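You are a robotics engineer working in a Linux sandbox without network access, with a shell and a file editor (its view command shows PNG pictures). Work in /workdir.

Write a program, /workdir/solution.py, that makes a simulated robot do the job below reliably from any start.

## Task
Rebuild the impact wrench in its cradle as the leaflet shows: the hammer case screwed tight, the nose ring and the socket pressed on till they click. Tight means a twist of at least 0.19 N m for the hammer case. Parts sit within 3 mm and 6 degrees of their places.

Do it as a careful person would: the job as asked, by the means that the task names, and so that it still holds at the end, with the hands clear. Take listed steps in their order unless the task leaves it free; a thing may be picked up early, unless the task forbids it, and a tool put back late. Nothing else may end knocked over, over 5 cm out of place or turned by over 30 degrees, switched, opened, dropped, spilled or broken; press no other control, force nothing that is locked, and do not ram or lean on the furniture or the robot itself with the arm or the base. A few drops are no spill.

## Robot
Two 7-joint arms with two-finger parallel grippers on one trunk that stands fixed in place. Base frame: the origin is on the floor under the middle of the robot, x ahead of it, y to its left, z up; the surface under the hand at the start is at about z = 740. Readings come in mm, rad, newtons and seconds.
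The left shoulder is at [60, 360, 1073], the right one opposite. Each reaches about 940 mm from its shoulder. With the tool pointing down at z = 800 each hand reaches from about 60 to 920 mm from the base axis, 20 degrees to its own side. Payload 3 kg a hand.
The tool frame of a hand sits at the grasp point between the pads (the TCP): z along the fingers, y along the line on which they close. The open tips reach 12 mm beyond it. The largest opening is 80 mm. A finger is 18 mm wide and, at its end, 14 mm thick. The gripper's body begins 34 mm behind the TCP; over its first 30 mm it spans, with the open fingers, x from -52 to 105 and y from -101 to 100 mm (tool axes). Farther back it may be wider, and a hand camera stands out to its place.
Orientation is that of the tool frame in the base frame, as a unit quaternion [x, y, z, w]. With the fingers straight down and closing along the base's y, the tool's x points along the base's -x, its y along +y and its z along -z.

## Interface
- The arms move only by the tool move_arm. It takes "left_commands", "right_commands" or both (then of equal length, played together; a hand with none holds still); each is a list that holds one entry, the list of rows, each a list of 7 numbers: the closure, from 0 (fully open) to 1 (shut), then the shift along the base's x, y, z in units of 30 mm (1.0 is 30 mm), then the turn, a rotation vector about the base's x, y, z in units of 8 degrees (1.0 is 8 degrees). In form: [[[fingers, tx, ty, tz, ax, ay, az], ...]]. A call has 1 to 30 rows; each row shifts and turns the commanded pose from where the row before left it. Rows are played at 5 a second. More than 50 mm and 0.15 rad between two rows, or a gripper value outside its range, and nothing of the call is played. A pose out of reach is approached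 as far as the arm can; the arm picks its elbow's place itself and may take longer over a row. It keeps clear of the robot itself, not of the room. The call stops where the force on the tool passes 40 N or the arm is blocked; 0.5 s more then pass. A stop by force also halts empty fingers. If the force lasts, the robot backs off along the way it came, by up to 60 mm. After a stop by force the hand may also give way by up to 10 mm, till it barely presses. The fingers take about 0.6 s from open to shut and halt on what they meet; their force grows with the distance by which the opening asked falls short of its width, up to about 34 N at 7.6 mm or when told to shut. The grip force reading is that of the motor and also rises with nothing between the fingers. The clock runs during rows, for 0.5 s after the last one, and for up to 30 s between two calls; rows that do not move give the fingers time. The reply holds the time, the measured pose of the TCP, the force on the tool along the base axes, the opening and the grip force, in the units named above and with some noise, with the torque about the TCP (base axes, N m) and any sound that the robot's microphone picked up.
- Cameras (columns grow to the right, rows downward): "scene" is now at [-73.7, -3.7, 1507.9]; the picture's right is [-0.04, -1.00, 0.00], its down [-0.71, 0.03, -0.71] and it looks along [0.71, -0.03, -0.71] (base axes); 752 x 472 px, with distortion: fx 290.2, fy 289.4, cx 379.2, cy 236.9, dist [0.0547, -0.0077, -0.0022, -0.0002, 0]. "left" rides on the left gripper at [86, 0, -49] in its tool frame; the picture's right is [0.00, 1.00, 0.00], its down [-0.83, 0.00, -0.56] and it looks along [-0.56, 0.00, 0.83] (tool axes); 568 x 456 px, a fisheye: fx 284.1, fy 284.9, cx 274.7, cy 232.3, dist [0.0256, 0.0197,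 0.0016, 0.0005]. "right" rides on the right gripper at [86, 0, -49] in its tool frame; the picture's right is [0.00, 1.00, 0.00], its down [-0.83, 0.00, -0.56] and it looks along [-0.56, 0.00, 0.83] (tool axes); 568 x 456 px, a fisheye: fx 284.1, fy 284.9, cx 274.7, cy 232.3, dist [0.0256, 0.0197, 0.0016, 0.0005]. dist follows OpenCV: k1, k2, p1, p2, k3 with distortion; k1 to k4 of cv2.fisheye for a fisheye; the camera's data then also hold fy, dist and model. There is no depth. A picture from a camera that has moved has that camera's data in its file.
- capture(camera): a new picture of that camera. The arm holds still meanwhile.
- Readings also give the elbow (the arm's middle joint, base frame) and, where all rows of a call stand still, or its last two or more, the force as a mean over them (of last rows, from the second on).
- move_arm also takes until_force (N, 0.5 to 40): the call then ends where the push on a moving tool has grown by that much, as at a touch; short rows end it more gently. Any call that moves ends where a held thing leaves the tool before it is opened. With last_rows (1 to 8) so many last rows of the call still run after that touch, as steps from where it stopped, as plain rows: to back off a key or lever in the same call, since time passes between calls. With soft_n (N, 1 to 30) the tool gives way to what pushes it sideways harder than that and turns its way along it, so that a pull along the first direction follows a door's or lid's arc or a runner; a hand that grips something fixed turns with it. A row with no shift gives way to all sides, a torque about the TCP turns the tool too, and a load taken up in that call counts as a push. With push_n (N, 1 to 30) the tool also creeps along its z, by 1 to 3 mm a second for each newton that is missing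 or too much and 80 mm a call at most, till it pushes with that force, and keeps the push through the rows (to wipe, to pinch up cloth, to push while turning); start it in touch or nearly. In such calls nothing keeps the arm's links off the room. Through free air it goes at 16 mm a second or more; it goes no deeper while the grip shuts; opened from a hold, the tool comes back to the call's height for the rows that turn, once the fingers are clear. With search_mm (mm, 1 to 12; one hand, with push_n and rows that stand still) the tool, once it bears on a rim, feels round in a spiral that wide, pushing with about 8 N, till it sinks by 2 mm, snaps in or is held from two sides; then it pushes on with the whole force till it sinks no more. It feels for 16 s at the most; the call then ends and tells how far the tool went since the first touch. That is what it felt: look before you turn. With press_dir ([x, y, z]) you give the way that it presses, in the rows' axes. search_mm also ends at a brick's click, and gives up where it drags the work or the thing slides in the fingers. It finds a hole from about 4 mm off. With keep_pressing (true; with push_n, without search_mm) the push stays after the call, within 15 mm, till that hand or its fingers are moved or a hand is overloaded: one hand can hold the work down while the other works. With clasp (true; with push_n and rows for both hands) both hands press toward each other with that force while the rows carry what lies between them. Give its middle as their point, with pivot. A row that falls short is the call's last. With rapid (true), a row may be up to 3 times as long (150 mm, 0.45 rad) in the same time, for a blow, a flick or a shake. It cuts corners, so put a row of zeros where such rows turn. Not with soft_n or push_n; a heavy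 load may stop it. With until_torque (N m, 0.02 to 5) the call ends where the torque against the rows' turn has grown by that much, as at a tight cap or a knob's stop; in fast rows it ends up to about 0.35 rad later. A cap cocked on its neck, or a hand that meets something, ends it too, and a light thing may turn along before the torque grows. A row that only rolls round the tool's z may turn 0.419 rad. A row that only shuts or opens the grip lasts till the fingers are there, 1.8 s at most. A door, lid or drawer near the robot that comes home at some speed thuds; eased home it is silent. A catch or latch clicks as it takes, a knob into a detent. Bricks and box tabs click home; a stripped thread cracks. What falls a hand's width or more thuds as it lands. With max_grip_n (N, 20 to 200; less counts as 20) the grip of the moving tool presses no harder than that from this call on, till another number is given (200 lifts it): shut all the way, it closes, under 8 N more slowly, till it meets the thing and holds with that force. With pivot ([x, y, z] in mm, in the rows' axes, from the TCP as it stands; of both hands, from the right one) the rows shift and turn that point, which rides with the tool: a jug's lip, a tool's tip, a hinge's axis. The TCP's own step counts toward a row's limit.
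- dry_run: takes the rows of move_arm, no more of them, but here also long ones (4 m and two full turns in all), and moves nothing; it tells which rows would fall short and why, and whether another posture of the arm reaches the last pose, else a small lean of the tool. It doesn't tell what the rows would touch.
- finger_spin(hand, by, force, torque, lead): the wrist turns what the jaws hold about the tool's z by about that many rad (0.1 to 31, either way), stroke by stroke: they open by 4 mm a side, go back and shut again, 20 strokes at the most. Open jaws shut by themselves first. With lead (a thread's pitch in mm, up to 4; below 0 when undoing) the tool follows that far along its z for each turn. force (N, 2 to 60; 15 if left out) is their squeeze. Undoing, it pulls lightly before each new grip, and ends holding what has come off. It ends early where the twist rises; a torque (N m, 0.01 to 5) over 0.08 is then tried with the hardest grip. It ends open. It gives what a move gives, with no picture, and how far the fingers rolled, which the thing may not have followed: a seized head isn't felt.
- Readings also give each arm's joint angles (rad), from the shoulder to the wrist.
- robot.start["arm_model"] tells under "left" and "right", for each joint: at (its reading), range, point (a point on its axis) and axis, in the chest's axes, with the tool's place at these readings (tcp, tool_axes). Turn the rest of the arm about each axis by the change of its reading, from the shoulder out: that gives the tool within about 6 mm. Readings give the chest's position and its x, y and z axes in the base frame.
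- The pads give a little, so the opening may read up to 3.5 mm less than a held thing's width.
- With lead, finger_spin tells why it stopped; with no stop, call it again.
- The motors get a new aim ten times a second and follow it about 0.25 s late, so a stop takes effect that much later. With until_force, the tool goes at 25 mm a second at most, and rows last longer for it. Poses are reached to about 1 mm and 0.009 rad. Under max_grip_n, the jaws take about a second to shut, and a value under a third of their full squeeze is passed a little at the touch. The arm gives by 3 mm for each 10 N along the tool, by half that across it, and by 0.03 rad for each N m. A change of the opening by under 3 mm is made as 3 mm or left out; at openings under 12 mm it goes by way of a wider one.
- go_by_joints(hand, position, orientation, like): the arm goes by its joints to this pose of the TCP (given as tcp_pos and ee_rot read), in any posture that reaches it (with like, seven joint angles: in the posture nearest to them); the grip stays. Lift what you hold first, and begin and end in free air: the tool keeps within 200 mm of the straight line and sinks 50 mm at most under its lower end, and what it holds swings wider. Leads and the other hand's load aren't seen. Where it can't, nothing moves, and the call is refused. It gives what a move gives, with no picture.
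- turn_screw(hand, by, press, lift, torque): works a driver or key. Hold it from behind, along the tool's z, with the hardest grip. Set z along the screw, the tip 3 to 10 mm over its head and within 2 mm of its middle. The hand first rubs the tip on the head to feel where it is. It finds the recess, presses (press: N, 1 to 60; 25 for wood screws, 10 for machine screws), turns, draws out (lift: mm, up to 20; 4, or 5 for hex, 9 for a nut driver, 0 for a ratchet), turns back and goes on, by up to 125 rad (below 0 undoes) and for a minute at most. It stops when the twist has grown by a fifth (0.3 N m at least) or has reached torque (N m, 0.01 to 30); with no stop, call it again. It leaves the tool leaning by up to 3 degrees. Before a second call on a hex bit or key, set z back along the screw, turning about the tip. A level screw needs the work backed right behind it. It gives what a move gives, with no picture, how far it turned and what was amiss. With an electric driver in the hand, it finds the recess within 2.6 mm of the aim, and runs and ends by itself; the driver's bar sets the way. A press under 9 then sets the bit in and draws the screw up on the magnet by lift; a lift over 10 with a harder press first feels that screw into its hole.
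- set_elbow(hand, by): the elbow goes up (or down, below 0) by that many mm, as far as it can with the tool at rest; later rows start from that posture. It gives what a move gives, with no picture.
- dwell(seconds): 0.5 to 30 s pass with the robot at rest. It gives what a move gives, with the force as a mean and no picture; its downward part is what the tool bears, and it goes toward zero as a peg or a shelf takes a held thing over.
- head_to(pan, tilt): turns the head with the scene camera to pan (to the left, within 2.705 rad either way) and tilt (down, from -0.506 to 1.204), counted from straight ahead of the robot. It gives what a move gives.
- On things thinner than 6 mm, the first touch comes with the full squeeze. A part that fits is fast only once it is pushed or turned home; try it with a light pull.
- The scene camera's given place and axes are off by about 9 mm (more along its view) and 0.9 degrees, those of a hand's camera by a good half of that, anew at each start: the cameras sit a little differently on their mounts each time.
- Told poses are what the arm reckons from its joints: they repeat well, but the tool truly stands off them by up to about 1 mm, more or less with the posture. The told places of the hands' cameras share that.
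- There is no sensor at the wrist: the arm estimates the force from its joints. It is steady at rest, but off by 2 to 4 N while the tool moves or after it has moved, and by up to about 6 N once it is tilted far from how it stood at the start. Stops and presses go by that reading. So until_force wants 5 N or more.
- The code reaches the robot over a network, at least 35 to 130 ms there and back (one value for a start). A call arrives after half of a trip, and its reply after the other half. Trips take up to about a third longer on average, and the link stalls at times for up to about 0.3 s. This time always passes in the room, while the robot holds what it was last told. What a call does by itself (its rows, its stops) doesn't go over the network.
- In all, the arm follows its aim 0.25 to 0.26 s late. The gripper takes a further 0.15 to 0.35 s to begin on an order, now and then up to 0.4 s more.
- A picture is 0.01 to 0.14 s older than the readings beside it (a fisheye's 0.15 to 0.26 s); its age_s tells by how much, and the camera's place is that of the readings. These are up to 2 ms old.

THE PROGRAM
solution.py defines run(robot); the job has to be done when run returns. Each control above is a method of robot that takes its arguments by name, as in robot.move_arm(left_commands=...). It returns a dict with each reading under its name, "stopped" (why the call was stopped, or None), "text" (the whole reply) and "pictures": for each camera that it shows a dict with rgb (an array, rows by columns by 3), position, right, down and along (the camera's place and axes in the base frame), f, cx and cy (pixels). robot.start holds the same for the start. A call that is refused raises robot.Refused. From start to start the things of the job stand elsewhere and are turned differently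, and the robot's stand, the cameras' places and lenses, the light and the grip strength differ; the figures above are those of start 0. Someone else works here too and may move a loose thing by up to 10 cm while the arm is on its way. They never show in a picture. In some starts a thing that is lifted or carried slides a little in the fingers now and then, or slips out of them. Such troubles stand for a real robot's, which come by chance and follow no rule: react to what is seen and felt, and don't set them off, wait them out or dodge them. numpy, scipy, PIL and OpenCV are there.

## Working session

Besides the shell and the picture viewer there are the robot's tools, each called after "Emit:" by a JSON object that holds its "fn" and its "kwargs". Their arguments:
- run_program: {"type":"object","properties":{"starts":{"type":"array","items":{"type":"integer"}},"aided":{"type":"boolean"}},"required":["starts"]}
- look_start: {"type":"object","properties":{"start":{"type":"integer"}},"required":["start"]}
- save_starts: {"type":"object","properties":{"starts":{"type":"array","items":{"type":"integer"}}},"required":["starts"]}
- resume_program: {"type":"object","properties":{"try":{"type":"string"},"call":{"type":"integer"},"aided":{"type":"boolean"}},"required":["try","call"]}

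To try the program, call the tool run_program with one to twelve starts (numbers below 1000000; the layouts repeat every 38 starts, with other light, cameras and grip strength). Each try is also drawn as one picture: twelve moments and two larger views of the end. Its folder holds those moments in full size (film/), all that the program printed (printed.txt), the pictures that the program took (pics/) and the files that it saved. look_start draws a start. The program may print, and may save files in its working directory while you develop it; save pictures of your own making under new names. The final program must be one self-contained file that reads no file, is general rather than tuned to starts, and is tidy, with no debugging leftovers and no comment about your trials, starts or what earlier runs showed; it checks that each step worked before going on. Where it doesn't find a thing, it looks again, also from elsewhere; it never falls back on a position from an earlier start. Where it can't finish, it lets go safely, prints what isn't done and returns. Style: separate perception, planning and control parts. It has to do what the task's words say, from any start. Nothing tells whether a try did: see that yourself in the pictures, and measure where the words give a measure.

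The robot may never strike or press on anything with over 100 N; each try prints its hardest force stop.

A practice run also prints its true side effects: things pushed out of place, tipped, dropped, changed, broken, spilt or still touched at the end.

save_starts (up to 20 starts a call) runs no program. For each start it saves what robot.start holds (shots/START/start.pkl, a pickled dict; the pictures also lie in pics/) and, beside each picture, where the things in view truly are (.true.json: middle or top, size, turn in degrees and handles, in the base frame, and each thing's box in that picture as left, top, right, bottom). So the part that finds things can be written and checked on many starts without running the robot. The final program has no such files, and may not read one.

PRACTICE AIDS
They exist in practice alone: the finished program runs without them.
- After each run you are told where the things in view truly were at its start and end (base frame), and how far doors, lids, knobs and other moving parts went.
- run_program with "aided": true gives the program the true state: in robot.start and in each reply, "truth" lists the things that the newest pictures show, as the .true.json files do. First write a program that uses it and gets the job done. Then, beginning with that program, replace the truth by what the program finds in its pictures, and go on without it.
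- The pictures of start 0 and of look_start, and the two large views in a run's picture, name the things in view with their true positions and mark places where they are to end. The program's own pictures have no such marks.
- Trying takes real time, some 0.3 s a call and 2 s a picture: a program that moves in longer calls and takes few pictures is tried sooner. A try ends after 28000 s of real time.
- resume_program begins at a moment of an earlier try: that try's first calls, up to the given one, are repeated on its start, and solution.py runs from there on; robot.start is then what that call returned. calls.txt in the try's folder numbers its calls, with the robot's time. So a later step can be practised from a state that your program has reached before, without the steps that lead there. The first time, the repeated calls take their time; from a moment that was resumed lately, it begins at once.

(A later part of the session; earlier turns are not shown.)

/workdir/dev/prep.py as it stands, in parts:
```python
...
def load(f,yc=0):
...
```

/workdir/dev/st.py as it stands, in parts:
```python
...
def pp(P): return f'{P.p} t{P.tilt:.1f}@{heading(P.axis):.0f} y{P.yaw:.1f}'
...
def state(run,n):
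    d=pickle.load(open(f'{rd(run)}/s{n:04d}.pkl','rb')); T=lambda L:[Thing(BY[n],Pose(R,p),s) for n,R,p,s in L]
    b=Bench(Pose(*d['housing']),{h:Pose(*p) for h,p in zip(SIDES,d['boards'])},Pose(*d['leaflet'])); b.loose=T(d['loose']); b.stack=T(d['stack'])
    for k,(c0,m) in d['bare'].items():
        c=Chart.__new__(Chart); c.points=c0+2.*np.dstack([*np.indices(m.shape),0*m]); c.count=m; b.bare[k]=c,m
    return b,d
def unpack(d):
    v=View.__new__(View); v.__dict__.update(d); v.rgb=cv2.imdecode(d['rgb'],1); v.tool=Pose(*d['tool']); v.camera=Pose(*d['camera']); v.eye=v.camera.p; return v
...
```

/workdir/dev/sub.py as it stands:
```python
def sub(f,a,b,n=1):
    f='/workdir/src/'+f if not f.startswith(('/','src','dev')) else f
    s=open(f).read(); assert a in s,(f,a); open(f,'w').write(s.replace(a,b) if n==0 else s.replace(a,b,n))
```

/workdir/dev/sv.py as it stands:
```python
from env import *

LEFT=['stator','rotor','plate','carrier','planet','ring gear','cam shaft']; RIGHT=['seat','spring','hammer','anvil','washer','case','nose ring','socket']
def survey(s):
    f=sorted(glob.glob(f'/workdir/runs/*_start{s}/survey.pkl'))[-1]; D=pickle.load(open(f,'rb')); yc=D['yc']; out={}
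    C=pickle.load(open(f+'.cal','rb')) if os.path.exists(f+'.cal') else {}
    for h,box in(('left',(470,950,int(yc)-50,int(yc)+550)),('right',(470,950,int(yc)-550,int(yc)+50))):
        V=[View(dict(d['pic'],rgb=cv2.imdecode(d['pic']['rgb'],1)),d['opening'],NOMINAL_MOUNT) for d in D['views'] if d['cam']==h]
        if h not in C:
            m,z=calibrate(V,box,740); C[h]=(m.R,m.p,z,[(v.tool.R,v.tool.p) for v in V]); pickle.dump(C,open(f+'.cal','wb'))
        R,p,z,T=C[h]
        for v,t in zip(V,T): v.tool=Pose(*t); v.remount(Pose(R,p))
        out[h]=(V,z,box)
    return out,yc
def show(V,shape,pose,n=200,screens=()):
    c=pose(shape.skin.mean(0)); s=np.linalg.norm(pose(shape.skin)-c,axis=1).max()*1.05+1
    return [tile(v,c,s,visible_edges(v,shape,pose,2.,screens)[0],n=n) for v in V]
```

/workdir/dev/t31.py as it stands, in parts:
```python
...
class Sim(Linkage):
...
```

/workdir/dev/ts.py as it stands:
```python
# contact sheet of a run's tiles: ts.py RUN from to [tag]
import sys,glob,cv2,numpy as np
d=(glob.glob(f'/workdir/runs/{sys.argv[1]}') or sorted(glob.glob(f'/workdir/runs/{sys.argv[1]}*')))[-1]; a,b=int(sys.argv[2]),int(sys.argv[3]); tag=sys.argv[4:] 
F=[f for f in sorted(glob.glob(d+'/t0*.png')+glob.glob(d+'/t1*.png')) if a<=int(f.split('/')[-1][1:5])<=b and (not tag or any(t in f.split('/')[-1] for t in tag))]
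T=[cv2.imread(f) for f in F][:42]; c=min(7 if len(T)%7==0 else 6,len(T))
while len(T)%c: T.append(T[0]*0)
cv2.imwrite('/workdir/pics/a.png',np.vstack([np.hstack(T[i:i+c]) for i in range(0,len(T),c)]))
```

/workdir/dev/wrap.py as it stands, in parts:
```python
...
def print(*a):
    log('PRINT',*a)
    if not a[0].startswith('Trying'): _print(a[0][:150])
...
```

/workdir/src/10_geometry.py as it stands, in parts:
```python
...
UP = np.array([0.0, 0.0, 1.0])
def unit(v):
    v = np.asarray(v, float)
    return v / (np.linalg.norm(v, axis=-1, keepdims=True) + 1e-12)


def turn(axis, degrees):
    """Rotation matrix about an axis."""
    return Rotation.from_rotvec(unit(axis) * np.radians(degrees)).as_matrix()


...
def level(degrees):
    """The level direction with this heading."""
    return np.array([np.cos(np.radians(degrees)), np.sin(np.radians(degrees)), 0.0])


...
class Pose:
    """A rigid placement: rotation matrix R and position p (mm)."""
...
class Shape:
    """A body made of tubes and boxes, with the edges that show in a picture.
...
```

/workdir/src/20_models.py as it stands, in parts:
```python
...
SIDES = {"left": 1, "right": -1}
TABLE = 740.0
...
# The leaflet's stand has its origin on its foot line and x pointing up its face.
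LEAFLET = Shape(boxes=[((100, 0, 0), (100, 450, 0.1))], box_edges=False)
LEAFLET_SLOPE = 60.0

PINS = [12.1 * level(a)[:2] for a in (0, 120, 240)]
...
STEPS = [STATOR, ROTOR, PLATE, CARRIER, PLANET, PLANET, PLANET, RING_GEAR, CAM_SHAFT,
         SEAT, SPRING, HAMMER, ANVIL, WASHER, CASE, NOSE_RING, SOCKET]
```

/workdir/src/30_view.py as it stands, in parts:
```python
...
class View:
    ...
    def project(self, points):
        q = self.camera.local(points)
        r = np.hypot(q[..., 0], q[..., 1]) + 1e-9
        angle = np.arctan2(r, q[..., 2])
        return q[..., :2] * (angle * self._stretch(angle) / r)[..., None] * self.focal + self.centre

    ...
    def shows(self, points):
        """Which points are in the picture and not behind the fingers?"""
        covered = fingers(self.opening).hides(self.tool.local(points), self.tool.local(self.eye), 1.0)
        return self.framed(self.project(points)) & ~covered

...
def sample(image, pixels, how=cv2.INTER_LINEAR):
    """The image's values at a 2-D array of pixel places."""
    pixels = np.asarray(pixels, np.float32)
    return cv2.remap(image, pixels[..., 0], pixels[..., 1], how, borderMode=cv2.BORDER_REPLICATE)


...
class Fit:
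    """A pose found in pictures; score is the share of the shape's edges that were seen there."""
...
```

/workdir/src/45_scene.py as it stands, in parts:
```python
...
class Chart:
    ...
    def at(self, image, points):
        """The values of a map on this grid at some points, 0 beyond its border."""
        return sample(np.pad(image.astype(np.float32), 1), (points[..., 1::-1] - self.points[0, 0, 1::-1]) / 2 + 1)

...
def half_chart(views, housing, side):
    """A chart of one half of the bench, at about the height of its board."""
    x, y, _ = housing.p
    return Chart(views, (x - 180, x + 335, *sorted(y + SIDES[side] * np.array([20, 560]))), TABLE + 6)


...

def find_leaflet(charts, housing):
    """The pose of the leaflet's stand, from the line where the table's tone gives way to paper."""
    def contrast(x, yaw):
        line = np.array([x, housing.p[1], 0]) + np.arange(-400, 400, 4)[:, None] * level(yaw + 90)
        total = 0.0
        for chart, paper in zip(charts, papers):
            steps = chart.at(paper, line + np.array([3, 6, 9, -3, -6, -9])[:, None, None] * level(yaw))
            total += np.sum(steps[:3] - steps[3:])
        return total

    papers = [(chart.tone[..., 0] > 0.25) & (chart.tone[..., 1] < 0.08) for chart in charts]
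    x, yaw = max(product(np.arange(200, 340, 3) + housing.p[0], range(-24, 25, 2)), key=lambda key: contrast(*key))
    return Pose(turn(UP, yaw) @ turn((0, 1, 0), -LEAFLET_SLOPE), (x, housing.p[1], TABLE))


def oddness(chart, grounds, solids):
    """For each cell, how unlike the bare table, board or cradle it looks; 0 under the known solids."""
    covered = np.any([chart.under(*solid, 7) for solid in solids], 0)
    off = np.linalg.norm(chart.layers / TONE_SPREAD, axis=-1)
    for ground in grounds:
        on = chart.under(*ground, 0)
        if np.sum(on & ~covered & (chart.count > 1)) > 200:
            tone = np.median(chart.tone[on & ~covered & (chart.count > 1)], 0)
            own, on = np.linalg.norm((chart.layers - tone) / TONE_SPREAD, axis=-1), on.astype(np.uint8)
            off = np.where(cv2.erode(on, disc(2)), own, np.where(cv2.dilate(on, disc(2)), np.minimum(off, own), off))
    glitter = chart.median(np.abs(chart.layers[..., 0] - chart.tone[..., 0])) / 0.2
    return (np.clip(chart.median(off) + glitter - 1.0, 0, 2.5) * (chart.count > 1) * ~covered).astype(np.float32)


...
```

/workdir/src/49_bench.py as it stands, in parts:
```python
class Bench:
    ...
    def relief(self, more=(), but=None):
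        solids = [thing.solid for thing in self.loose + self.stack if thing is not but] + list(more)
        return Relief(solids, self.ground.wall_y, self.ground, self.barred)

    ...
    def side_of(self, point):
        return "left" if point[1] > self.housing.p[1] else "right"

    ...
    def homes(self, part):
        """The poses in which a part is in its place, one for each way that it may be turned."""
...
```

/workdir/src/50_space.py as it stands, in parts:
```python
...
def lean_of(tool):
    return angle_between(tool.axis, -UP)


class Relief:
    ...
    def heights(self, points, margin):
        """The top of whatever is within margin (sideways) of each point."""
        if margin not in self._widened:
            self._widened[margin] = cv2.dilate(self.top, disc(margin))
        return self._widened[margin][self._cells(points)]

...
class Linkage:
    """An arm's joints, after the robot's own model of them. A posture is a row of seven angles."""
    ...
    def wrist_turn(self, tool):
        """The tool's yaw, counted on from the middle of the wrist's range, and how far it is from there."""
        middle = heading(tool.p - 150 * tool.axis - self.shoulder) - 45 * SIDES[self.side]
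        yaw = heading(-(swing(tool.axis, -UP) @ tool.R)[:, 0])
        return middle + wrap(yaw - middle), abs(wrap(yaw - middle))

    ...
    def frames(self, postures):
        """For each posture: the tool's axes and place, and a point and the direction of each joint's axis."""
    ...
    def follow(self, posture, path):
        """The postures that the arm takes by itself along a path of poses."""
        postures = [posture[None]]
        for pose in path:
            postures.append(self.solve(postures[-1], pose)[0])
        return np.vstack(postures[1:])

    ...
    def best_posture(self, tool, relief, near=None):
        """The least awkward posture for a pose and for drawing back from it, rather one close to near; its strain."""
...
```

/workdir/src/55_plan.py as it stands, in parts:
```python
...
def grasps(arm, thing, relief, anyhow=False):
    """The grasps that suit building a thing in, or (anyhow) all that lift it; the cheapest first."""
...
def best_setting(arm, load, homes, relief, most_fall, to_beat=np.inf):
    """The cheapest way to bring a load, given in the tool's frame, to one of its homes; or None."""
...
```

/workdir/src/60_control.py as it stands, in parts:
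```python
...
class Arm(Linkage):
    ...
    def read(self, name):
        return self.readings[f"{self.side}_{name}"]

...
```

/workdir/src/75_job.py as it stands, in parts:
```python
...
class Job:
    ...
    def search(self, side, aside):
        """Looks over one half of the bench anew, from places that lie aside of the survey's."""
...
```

```bash
cd /workdir && cat runs/031*/log.txt | sed 's/  */ /g'
```

```text
home ok left [605.42 285.58 985.74] lean 0 [-0.11 0.11 0.25 2.17 -0.04 0.86 -0.63] [-0.08 0.11 0.22 2.17 -0.04 0.86 -0.63] None 1.8
 to 0 True ok left [629.91 497.82 810.87] lean 30 [-0.47 0.59 0.07 2.02 -1.99 -0.06 -1.32] [-0.49 0.59 0.1 2.02 -2.01 -0.04 -1.31] None 5.1
 back ok left [605.42 285.58 985.74] lean 0 [-0.11 0.11 0.25 2.17 -0.04 0.86 -0.63] [-0.17 0.11 0.31 2.17 -0.05 0.86 -0.62] None 8.5
home ok left [605.42 285.58 985.74] lean 0 [-0.11 0.11 0.25 2.17 -0.04 0.86 -0.63] [-0.17 0.11 0.31 2.17 -0.05 0.86 -0.62] None 9.2
 to 0 True ok left [656.38 51.99 945.34] lean 60 [ 1.28 0.6 -0.87 1.9 -2.44 0.14 -3.25] [ 1.29 0.6 -0.88 1.9 -2.44 0.14 -3.25] None 13.7
 back ok left [605.42 285.58 985.74] lean 0 [-0.11 0.11 0.25 2.17 -0.04 0.86 -0.63] [-0.05 0.11 0.19 2.17 -0.03 0.86 -0.64] None 18.0
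home ok right [ 605.82 -243.81 984.86] lean 0 [ 0.21 0.13 -0. 2.14 -0. 0.87 -0.57] [ 0.13 0.13 0.08 2.13 -0.01 0.88 -0.56] None 19.8
 to 0 True ok right [ 681.31 -198.16 787.38] lean 33 [0.19 0.7 0.17 1.9 1.67 0.07 1.17] [0.16 0.7 0.2 1.9 1.66 0.06 1.17] None 22.9
 back ok right [ 605.82 -243.81 984.86] lean 0 [ 0.21 0.13 -0. 2.14 -0. 0.87 -0.57] [ 0.16 0.13 0.05 2.14 -0.01 0.87 -0.57] None 26.0
home ok right [ 605.82 -243.81 984.86] lean 0 [ 0.21 0.13 -0. 2.14 -0. 0.87 -0.57] [ 0.16 0.13 0.05 2.14 -0.01 0.87 -0.56] None 26.7
 to 0 True ok right [ 684.67 -191.11 859.35] lean 35 [ 0.42 0.64 -0.37 1.85 -1.8 -0.28 -1.33] [ 0.41 0.64 -0.36 1.86 -1.78 -0.27 -1.36] None 29.9
 back ok right [ 605.82 -243.81 984.86] lean 0 [ 0.21 0.13 -0. 2.14 -0. 0.87 -0.57] [ 0.21 0.13 -0.01 2.14 0. 0.87 -0.57] None 33.0
```

```bash
cd /workdir/dev && cat > t33.py <<'E'
from st import *
import re
S0=pickle.load(open('/workdir/shots/0/start.pkl','rb'))
L={s[0]:Linkage(s,S0['arm_model'][s],S0['chest position']) for s in SIDES}
rows=[]
for d in sorted(glob.glob('/workdir/runs/029*')+glob.glob('/workdir/runs/03[0-9]*')):
    T=open(d+'/log.txt').read().split('\n')
    for i,l in enumerate(T):
        if l.startswith('  swing'):
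            a,b=[np.array(x.split(),float) for x in re.findall(r'\[([^\]]*)\]',l)]
            m=re.search(r'move_a (.)\d+ +\[([^\]]*)\].* w([\d.]+)',T[i+1]); ref='refused' in T[i+2]
            # loaded if the previous calls closed the fingers
            w=float(m[3]); loaded=any(abs(w-p.waist[0]+.5)<1.3 for p in STEPS) and 'plan' not in T[i-1] and 'reach' not in ''.join(T[i+2:i+6])
            if not loaded or 'left the' in T[i+1]: continue
            A=L[m[1]]; R,p,_,_=A.frames(a[None]); a=A.follow(a,[Pose(R[0],np.array(m[2].split(),float))]*3)[-1]
            Q=np.linspace(a,b,41); R,p,_,_=A.frames(Q); lean=np.degrees(np.arccos(-R[:,2,2])); up=R[:,2,:]
            ang=lambda u:np.degrees(np.arccos(np.clip(up@u,-1,1)))
            line=np.linspace(p[0],p[-1],50); dev=np.linalg.norm(p[:,None]-line,axis=-1).min(1).max()
            rot=Rotation.from_matrix(R[1:]@R[:-1].transpose(0,2,1)).magnitude().sum(); net=Rotation.from_matrix(R[-1]@R[0].T).magnitude()
            rows.append((ref,f"{'REF' if ref else 'ok '} {os.path.basename(d)[4:]:8} w{w:4.1f} lean {lean[0]:.0f}>{lean[-1]:.0f} max {lean.max():.0f} up:ends {ang(up[0])[-1]:.0f} from0 {ang(up[0]).max():.0f} near {np.minimum(ang(up[0]),ang(up[-1])).max():.0f} dev {dev:.0f} sink {min(p[0,2],p[-1,2])-p[:,2].min():.0f} rot {np.degrees(rot):.0f}/{np.degrees(net):.0f} dq {np.abs(b-a).max():.1f}"))
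for r in sorted(rows): print(r[1])
E
python3 t33.py
```

```text
ok  start1   w17.0 lean 34>60 max 60 up:ends 94 from0 94 near 46 dev 62 sink 0 rot 143/128 dq 3.9
ok  start1   w17.0 lean 34>60 max 60 up:ends 95 from0 95 near 51 dev 42 sink 0 rot 149/143 dq 2.2
ok  start1   w57.6 lean 34>60 max 60 up:ends 91 from0 91 near 45 dev 60 sink 0 rot 151/140 dq 3.5
ok  start11  w27.0 lean 36>14 max 36 up:ends 40 from0 54 near 43 dev 33 sink 0 rot 186/179 dq 2.4
ok  start11  w57.5 lean 31>60 max 60 up:ends 91 from0 91 near 47 dev 27 sink 0 rot 145/143 dq 2.5
ok  start13  w57.5 lean 31>61 max 61 up:ends 91 from0 91 near 50 dev 63 sink 0 rot 148/141 dq 2.9
ok  start2   w 8.7 lean 39>52 max 52 up:ends 92 from0 92 near 45 dev 30 sink 0 rot 105/104 dq 3.1
ok  start2   w16.9 lean 48>45 max 48 up:ends 93 from0 93 near 46 dev 71 sink 0 rot 133/117 dq 3.1
ok  start2   w57.6 lean 34>60 max 60 up:ends 91 from0 91 near 46 dev 85 sink 0 rot 154/147 dq 3.7
ok  start27  w 8.9 lean 30>60 max 60 up:ends 90 from0 90 near 44 dev 49 sink 0 rot 194/178 dq 4.3
ok  start27  w 9.2 lean 29>60 max 60 up:ends 89 from0 89 near 44 dev 47 sink 0 rot 193/179 dq 4.3
ok  start4   w58.3 lean 42>60 max 60 up:ends 90 from0 90 near 50 dev 34 sink 5 rot 122/92 dq 2.7
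ok  start5   w12.5 lean 1>1 max 1 up:ends 1 from0 1 near 1 dev 17 sink 0 rot 75/75 dq 1.1
ok  start5   w27.3 lean 29>60 max 60 up:ends 89 from0 89 near 46 dev 68 sink 0 rot 184/175 dq 3.8
ok  start7   w 9.1 lean 29>60 max 60 up:ends 89 from0 89 near 46 dev 42 sink 0 rot 162/155 dq 3.1
REF start1   w16.6 lean 34>60 max 60 up:ends 94 from0 94 near 51 dev 112 sink 0 rot 158/142 dq 3.4
REF start1   w16.6 lean 35>0 max 41 up:ends 35 from0 35 near 30 dev 104 sink 0 rot 155/151 dq 1.8
REF start1   w17.0 lean 33>0 max 36 up:ends 33 from0 43 near 32 dev 73 sink 0 rot 191/171 dq 1.8
REF start1   w17.0 lean 34>60 max 60 up:ends 94 from0 94 near 62 dev 25 sink 0 rot 209/154 dq 3.2
REF start27  w 8.9 lean 60>54 max 60 up:ends 6 from0 85 near 79 dev 31 sink 3 rot 327/46 dq 4.1
REF start27  w11.1 lean 0>30 max 35 up:ends 30 from0 35 near 24 dev 94 sink 0 rot 127/123 dq 2.0
REF start27  w11.1 lean 0>30 max 35 up:ends 30 from0 35 near 24 dev 94 sink 0 rot 127/123 dq 2.0
REF start27  w11.1 lean 0>60 max 60 up:ends 60 from0 60 near 58 dev 75 sink 4 rot 312/71 dq 2.6
REF start27  w11.1 lean 50>60 max 60 up:ends 110 from0 110 near 72 dev 58 sink 0 rot 227/142 dq 2.6
```

```bash
cd /workdir/dev && python3 - <<'E'
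s=open('t33.py').read()
s=s.replace("            rows.append((ref,","""            t=np.linspace(0,1,41); rv=Rotation.from_matrix(R[-1]@R[0].T).as_rotvec(); SL=Rotation.from_rotvec(t[:,None]*rv).as_matrix()@R[0]
            sl=np.degrees(Rotation.from_matrix(R@SL.transpose(0,2,1)).magnitude()).max(); zs=np.degrees(np.arccos(np.clip(np.sum(R[:,:,2]*unit(R[0,:,2]+t[:,None]*(R[-1,:,2]-R[0,:,2])),1),-1,1))).max()
            tm=np.linalg.norm(p-np.linspace(p[0],p[-1],41),axis=1).max(); ze=np.degrees(np.arccos(np.clip(np.maximum(R[:,:,2]@R[0,:,2],R[:,:,2]@R[-1,:,2]),-1,1))).max()
            rows.append((ref,f"{'REF' if ref else 'ok '} {os.path.basename(d)[9:]:3} slerp {sl:.0f} z {zs:.0f} zend {ze:.0f} tm {tm:.0f} dev {dev:.0f} len {np.linalg.norm(p[0]-p[-1]):.0f} z0 {p[0,2]:.0f} z1 {p[-1,2]:.0f} minlean {lean.min():.0f} over {lean.max()-max(lean[0],lean[-1]):.1f} overlin {(lean-np.linspace(lean[0],lean[-1],41)).max():.0f}")); continue
            rows.append((ref,""")
open('t33.py','w').write(s)
E
python3 t33.py
```

```text
ok  1   slerp 21 z 22 zend 26 tm 92 dev 42 len 228 z0 856 z1 982 minlean 25 over 0.0 overlin 0
ok  1   slerp 26 z 27 zend 19 tm 61 dev 60 len 505 z0 824 z1 1045 minlean 20 over 0.0 overlin 0
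ok  1   slerp 30 z 39 zend 40 tm 95 dev 62 len 345 z0 811 z1 982 minlean 3 over 0.0 overlin 0
ok  11  slerp 12 z 25 zend 33 tm 28 dev 27 len 426 z0 803 z1 1052 minlean 15 over 0.0 overlin 0
ok  11  slerp 179 z 10 zend 18 tm 40 dev 33 len 426 z0 819 z1 1020 minlean 14 over 0.0 overlin 4
ok  13  slerp 21 z 20 zend 25 tm 75 dev 63 len 328 z0 802 z1 1051 minlean 25 over 0.0 overlin 0
ok  2   slerp 21 z 21 zend 16 tm 86 dev 85 len 513 z0 823 z1 1048 minlean 25 over 0.0 overlin 0
ok  2   slerp 29 z 38 zend 44 tm 85 dev 71 len 165 z0 884 z1 984 minlean 4 over 0.0 overlin 0
ok  2   slerp 7 z 18 zend 43 tm 31 dev 30 len 437 z0 809 z1 931 minlean 8 over 0.0 overlin 0
ok  27  slerp 38 z 38 zend 24 tm 48 dev 47 len 410 z0 810 z1 959 minlean 6 over 0.0 overlin 0
ok  27  slerp 39 z 39 zend 25 tm 50 dev 49 len 415 z0 809 z1 960 minlean 5 over 0.0 overlin 0
ok  4   slerp 35 z 45 zend 53 tm 40 dev 34 len 324 z0 877 z1 988 minlean 0 over 0.0 overlin 0
ok  5   slerp 1 z 1 zend 1 tm 17 dev 17 len 315 z0 821 z1 918 minlean 1 over 0.8 overlin 1
ok  5   slerp 29 z 28 zend 17 tm 69 dev 68 len 271 z0 845 z1 963 minlean 16 over 0.0 overlin 0
ok  7   slerp 23 z 33 zend 32 tm 42 dev 42 len 504 z0 809 z1 927 minlean 9 over 0.0 overlin 0
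REF 1   slerp 16 z 25 zend 26 tm 104 dev 104 len 158 z0 855 z1 985 minlean 0 over 6.8 overlin 19
REF 1   slerp 176 z 17 zend 20 tm 73 dev 73 len 214 z0 790 z1 985 minlean 0 over 2.4 overlin 13
REF 1   slerp 180 z 3 zend 19 tm 24 dev 25 len 294 z0 791 z1 1014 minlean 34 over 0.0 overlin 1
REF 1   slerp 33 z 29 zend 25 tm 120 dev 112 len 225 z0 855 z1 975 minlean 26 over 0.0 overlin 3
REF 27  slerp 16 z 19 zend 18 tm 97 dev 94 len 272 z0 984 z1 811 minlean 0 over 5.4 overlin 16
REF 27  slerp 16 z 19 zend 18 tm 97 dev 94 len 272 z0 984 z1 811 minlean 0 over 5.4 overlin 16
REF 27  slerp 179 z 27 zend 39 tm 78 dev 75 len 246 z0 984 z1 945 minlean 0 over 0.1 overlin 16
REF 27  slerp 179 z 30 zend 34 tm 32 dev 31 len 5 z0 960 z1 964 minlean 25 over 0.0 overlin 0
REF 27  slerp 179 z 8 zend 29 tm 59 dev 58 len 466 z0 810 z1 945 minlean 50 over 0.0 overlin 2
```

```bash
cd /workdir/dev && cat > t34.py <<'E'
from t31 import *
run,n=sys.argv[1],int(sys.argv[2])
b,d=state(run,n); part=b.next_part; th=next(t for t in b.loose if t.part is part); arm=Sim(b.side_of(th.middle))
print(th.middle,pp(th.pose),'leaflet',pp(b.fixtures[2][1]))
rel=b.relief(but=th); G=grasps(arm,th,rel); print(len(G))
for g in G[:400:25]: print(f'{g.cost:.1f} lean {lean_of(g.tool):.0f}',g.tool.p,f'yaw {arm.wrist_turn(g.tool)[0]:.0f}',arm.best_posture(g.tool,rel), (s:=best_setting(arm,g.load,b.homes(part),rel,part.fall)) and s.cost)
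print(rel.heights(np.array([[x,376,0] for x in range(860,960,6)],float),1).round())
E
python3 t34.py 030_start10 189
```

```text
[887.77 376.04 747.32] [887.77 376.04 740.32] t0.0@-64 y-0.0 leaflet [933.92   0.78 740.  ] t60.0@-174 y6.0
0
[740. 740. 740. 740. 740. 740. 743. 755. 765. 774. 786. 796. 805. 817. 827. 836. 848.]
```

View /workdir/runs/030_start10/film.png

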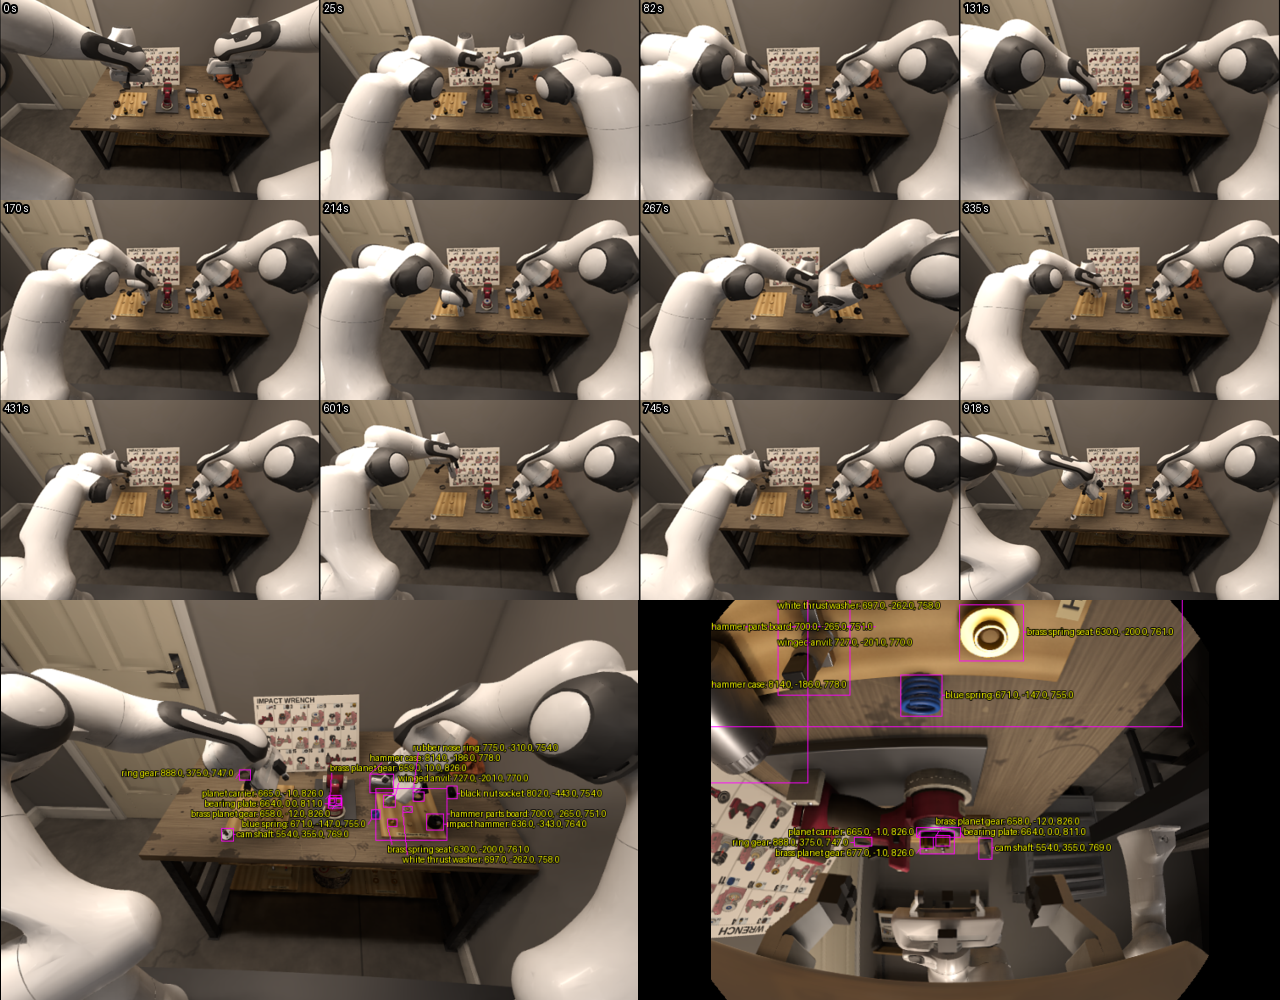

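```bash
cd /workdir && python3 - <<'E'
import json,glob
for s in range(38):
    for f in glob.glob(f'shots/{s}/pics/*scene*.true.json')[:1]:
        T=json.load(open(f)); T=T if isinstance(T,list) else T.get('things',T)
        L=[t for t in T if 'leaflet' in t['name']]; C=[t for t in T if 'cradle' in t['name']]
        if L and s<6: print(s,{k:v for k,v in L[0].items() if k!='box'})
E
ls shots | wc -l; ls shots/0 shots/0/pics; cat dev/t29.py; ls runs/*/views.pkl | wc -l
```

```text
40
shots/0:
pics
start.pkl

shots/0/pics:
000_left.json
000_left.png
000_left.true.json
000_right.json
000_right.png
000_right.true.json
000_scene.json
000_scene.png
000_scene.true.json
from st import *
from sv import survey
import t22
for s in map(int,sys.argv[1:]):
    D,H,B,L,box=t22.scene(s); b=Bench(H,B,L); T=truth(s)
    for h,wanted in(('left',STEPS[:9]),('right',STEPS[9:])):
        t0=time.time(); b.explore(h,D[h],wanted,False); print(s,h,f'{time.time()-t0:.0f}s',end=' ')
    for f in b.loose:
        ts=[t for t in T if t['name']==t22.TN.get(f.part.name,f.part.name)]
        if ts:
            t=min(ts,key=lambda t:np.linalg.norm(f.middle-t['centre'])); e=f.middle-t['centre']
            if np.linalg.norm(e)>3 or abs(f.pose.tilt-t['tilt'])>5: print('!!',f.part.name,e.round(),round(f.pose.tilt),t['tilt'],end=' ')
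    print('missing',[p.name for p in b.missing],'min',round(min(f.score for f in b.loose),2))
    P=lambda p:(p.R,p.p)
    os.makedirs(f'/workdir/runs/sim{s}_',exist_ok=True)
    pickle.dump(dict(housing=P(b.housing),boards=[P(p) for _,p in B],leaflet=P(L),loose=[(t.part.name,t.pose.R,t.pose.p,t.score) for t in b.loose],stack=[],bare={k:(c.points[0,0],m) for k,(c,m) in b.bare.items()}),open(f'/workdir/runs/sim{s}_/s0000.pkl','wb'))
19
```

```bash
cd /workdir && python3 - <<'E'
import json,glob,numpy as np
for s in range(38):
    L=C=None
    for f in glob.glob(f'shots/{s}/pics/*.true.json'):
        T=json.load(open(f))
        if s==0 and L is None: print(type(T), str(T)[:300])
        T=T if isinstance(T,list) else T.get('things',T)
        L=L or next((t for t in T if 'leaflet' in t['name']),None); C=C or next((t for t in T if 'cradle' in t['name']),None)
    if L and s<2: print(L)
    if L and C: print(s,L.get('middle',L.get('centre')),C.get('middle',C.get('centre')),end=' | ')
E
```

```text
<class 'dict'> {'time_s': 0.0, 'things': [{'name': 'copper wound stator', 'centre': [821.0, 354.0, 762.0], 'size': [46.0, 46.0, 32.0], 'yaw': -67.0, 'tilt': 21, 'foot_top_z': [737.0, 788.0], 'box': [273, 205, 286, 217]}, {'name': 'magnet rotor', 'centre': [582.0, 220.0, 781.0], 'size': [25.0, 25.0, 64.0], 'yaw': -
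<class 'dict'> {'time_s': 0.0, 'things': [{'name': 'copper wound stator', 'centre': [821.0, 354.0, 762.0], 'size': [46.0, 46.0, 32.0], 'yaw': -67.0, 'tilt': 21, 'foot_top_z': [737.0, 788.0], 'box': [532, 229, 556, 253]}, {'name': 'magnet rotor', 'centre': [582.0, 220.0, 781.0], 'size': [25.0, 25.0, 64.0], 'yaw': -
<class 'dict'> {'time_s': 0.0, 'things': [{'name': 'copper wound stator', 'centre': [821.0, 354.0, 762.0], 'size': [46.0, 46.0, 32.0], 'yaw': -67.0, 'tilt': 21, 'foot_top_z': [737.0, 788.0], 'box': [311, 254, 341, 284]}, {'name': 'magnet rotor', 'centre': [582.0, 220.0, 781.0], 'size': [25.0, 25.0, 64.0], 'yaw': -
```

```bash
cd /workdir && grep -l leaflet shots/*/pics/*.true.json start0/pics/*.json runs/*/pics/*.true.json 2>/dev/null | head -3; cat > dev/t35.py <<'E'
from st import *
ims=[]
for d in sorted(glob.glob('/workdir/runs/030*'))[:6]:
    V={k:[unpack(v) for v in L] for k,L in pickle.load(open(d+'/views.pkl','rb')).items()}
    b,_=state(os.path.basename(d),30); L=b.fixtures[2][1]; print(os.path.basename(d),pp(L),b.housing.p)
    # picture of the plane of the leaflet
    u,w=np.meshgrid(np.arange(450,-450,-2.),np.arange(200,-60,-2.)); P=L(np.dstack([w,u,0*u])); acc=[]
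    for v in V['left']+V['right']:
        im=sample(v.smooth,v.project(P)).copy(); im[~v.shows(P.reshape(-1,3)).reshape(u.shape)|(np.linalg.norm(P-v.eye,axis=-1)>450)]=np.nan; acc.append(im)
    ims.append(np.nan_to_num(np.nanmedian(acc,0)))
cv2.imwrite('/workdir/pics/a.png',np.vstack([np.hstack(ims[i:i+2]) for i in (0,2,4)])[...,::-1])
E
cd dev && python3 t35.py 2>/dev/null
```

```text
030_start1 [928.01  -0.32 740.  ] t60.0@174 y-6.0 [665.01  -0.32 814.66]
030_start10 [933.92   0.78 740.  ] t60.0@-174 y6.0 [664.92   0.78 814.59]
030_start11 [940.05  -0.28 740.  ] t60.0@180 y0.0 [665.05  -0.28 814.55]
030_start12 [ 940.23 -100.07  740.  ] t60.0@176 y-4.0 [ 665.23 -100.07  814.51]
030_start13 [ 934.27 -100.08  740.  ] t60.0@180 y0.0 [ 665.27 -100.08  814.58]
030_start27 [936.26  50.97 740.  ] t60.0@172 y-8.0 [664.26  50.97 814.75]
```

View /workdir/pics/a.png

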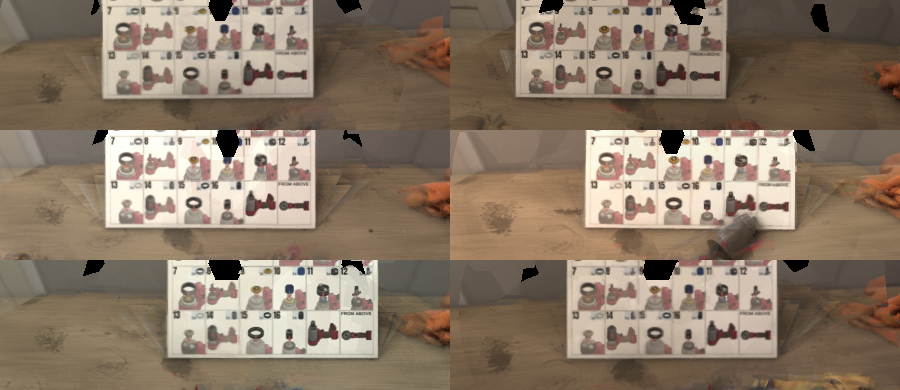

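```bash
cd /workdir && python3 - <<'E'
import sys; sys.path.insert(0,'dev')
from sub import sub
s=open('src/45_scene.py').read()
i=s.index("def find_leaflet"); j=s.index("def oddness")
s=s[:i]+'''def find_leaflet(charts, housing):
    """The pose of the leaflet's stand, from the line where the table's tone gives way to paper."""
    def foot(x, yaw):
        line = np.array([x, housing.p[1], TABLE]) + np.arange(-400, 400, 4)[:, None] * level(yaw + 90)
        beside = line + np.array([3, 6, 9, -3, -6, -9])[:, None, None] * level(yaw)
        steps = sum(chart.at(paper, beside) for chart, paper in zip(charts, papers))
        contrast = np.convolve(np.sum(steps[:3] - steps[3:], 0) - 1, np.ones(LEAFLET_WIDTH // 4), "same")
        return Fit(Pose(turn(UP, yaw) @ turn((0, 1, 0), -LEAFLET_SLOPE), line[50 + contrast[50:-50].argmax()]),
                   contrast[50:-50].max())

    papers = [(chart.tone[..., 0] > 0.25) & (chart.tone[..., 1] < 0.08) for chart in charts]
    feet = [foot(housing.p[0] + x, yaw) for x, yaw in product(range(200, 340, 3), range(-24, 25, 2))]
    return max(feet, key=lambda fit: fit.score).pose


'''+s[j:]
open('src/45_scene.py','w').write(s)
sub('src/20_models.py','''LEAFLET = Shape(boxes=[((100, 0, 0), (100, 450, 0.1))], box_edges=False)
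LEAFLET_SLOPE = 60.0
''','''LEAFLET_WIDTH, LEAFLET_SLOPE = 420, 60.0
LEAFLET = Shape(boxes=[((150, 0, 0), (150, LEAFLET_WIDTH / 2 + 15, 0.1))], box_edges=False)
''')
E
cat > dev/t35.py <<'E'
from st import *
ims=[]
for d in sorted(glob.glob('/workdir/runs/029*')+glob.glob('/workdir/runs/030*')):
    V={k:[unpack(v) for v in L] for k,L in pickle.load(open(d+'/views.pkl','rb')).items()}
    b,_=state(os.path.basename(d),30); t=time.time(); L=find_leaflet([half_chart(V[s],b.housing,s) for s in SIDES],b.housing); print(os.path.basename(d),pp(L),f'{time.time()-t:.1f}',end=' | ')
    u,w=np.meshgrid(np.arange(260,-260,-2.),np.arange(120,-30,-2.)); P=L(np.dstack([w,u,0*u])); acc=[]
    for v in V['left']+V['right']:
        im=sample(v.smooth,v.project(P)).copy(); im[~v.shows(P.reshape(-1,3)).reshape(u.shape)|(np.linalg.norm(P-v.eye,axis=-1)>450)]=np.nan; acc.append(im)
    im=np.nan_to_num(np.nanmedian(acc,0)); im[:,[17,242]]=(0,255,0); im[60]=(0,255,0); ims.append(im)
while len(ims)%4: ims.append(0*im)
cv2.imwrite('/workdir/pics/a.png',np.vstack([np.hstack(ims[i:i+4]) for i in range(0,len(ims),4)])[...,::-1])
E
cd dev && python3 t35.py 2>/dev/null
```

```text
029_start2 [934.23 -20.15 740.  ] t60.0@178 y-2.0 1.2 | 029_start27 [937.31  58.89 740.  ] t60.0@172 y-8.0 1.1 | 029_start3 [943.07 -25.38 740.  ] t60.0@-168 y12.0 1.1 | 029_start4 [927.52 119.84 740.  ] t60.0@176 y-4.0 1.1 | 029_start5 [922.47  59.93 740.  ] t60.0@176 y-4.0 1.1 | 029_start7 [934.53 -51.73 740.  ] t60.0@174 y-6.0 1.1 | 030_start1 [931.78  35.48 740.  ] t60.0@174 y-6.0 1.0 | 030_start10 [922.63 108.18 740.  ] t60.0@-174 y6.0 1.0 | 030_start11 [940.05  27.72 740.  ] t60.0@180 y0.0 1.1 | 030_start12 [ 938.28 -128.    740.  ] t60.0@176 y-4.0 1.1 | 030_start13 [ 934.27 -196.08  740.  ] t60.0@180 y0.0 1.1 | 030_start27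 [937.37  58.89 740.  ] t60.0@172 y-8.0 1.1 | 030_start6 [944.32 -11.67 740.  ] t60.0@170 y-10.0 1.1 | 030_start9 [ 920.24 -103.83  740.  ] t60.0@176 y-4.0 1.1 | 
```

View /workdir/pics/a.png

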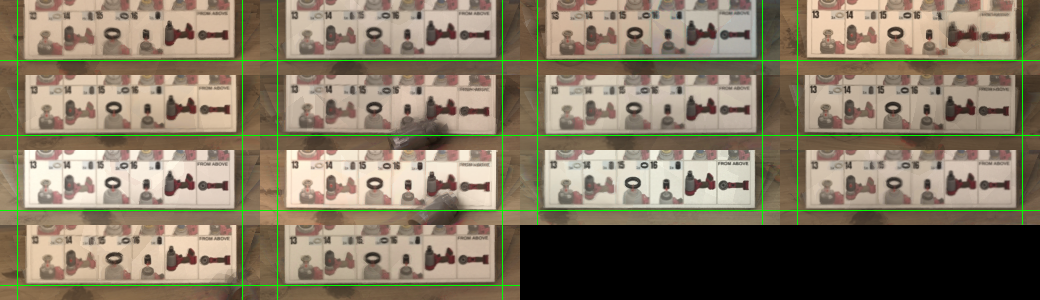

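```bash
cd /workdir && python3 dev/ts.py 030_start27 271 500 rec reach
```

```text
(no output)
```

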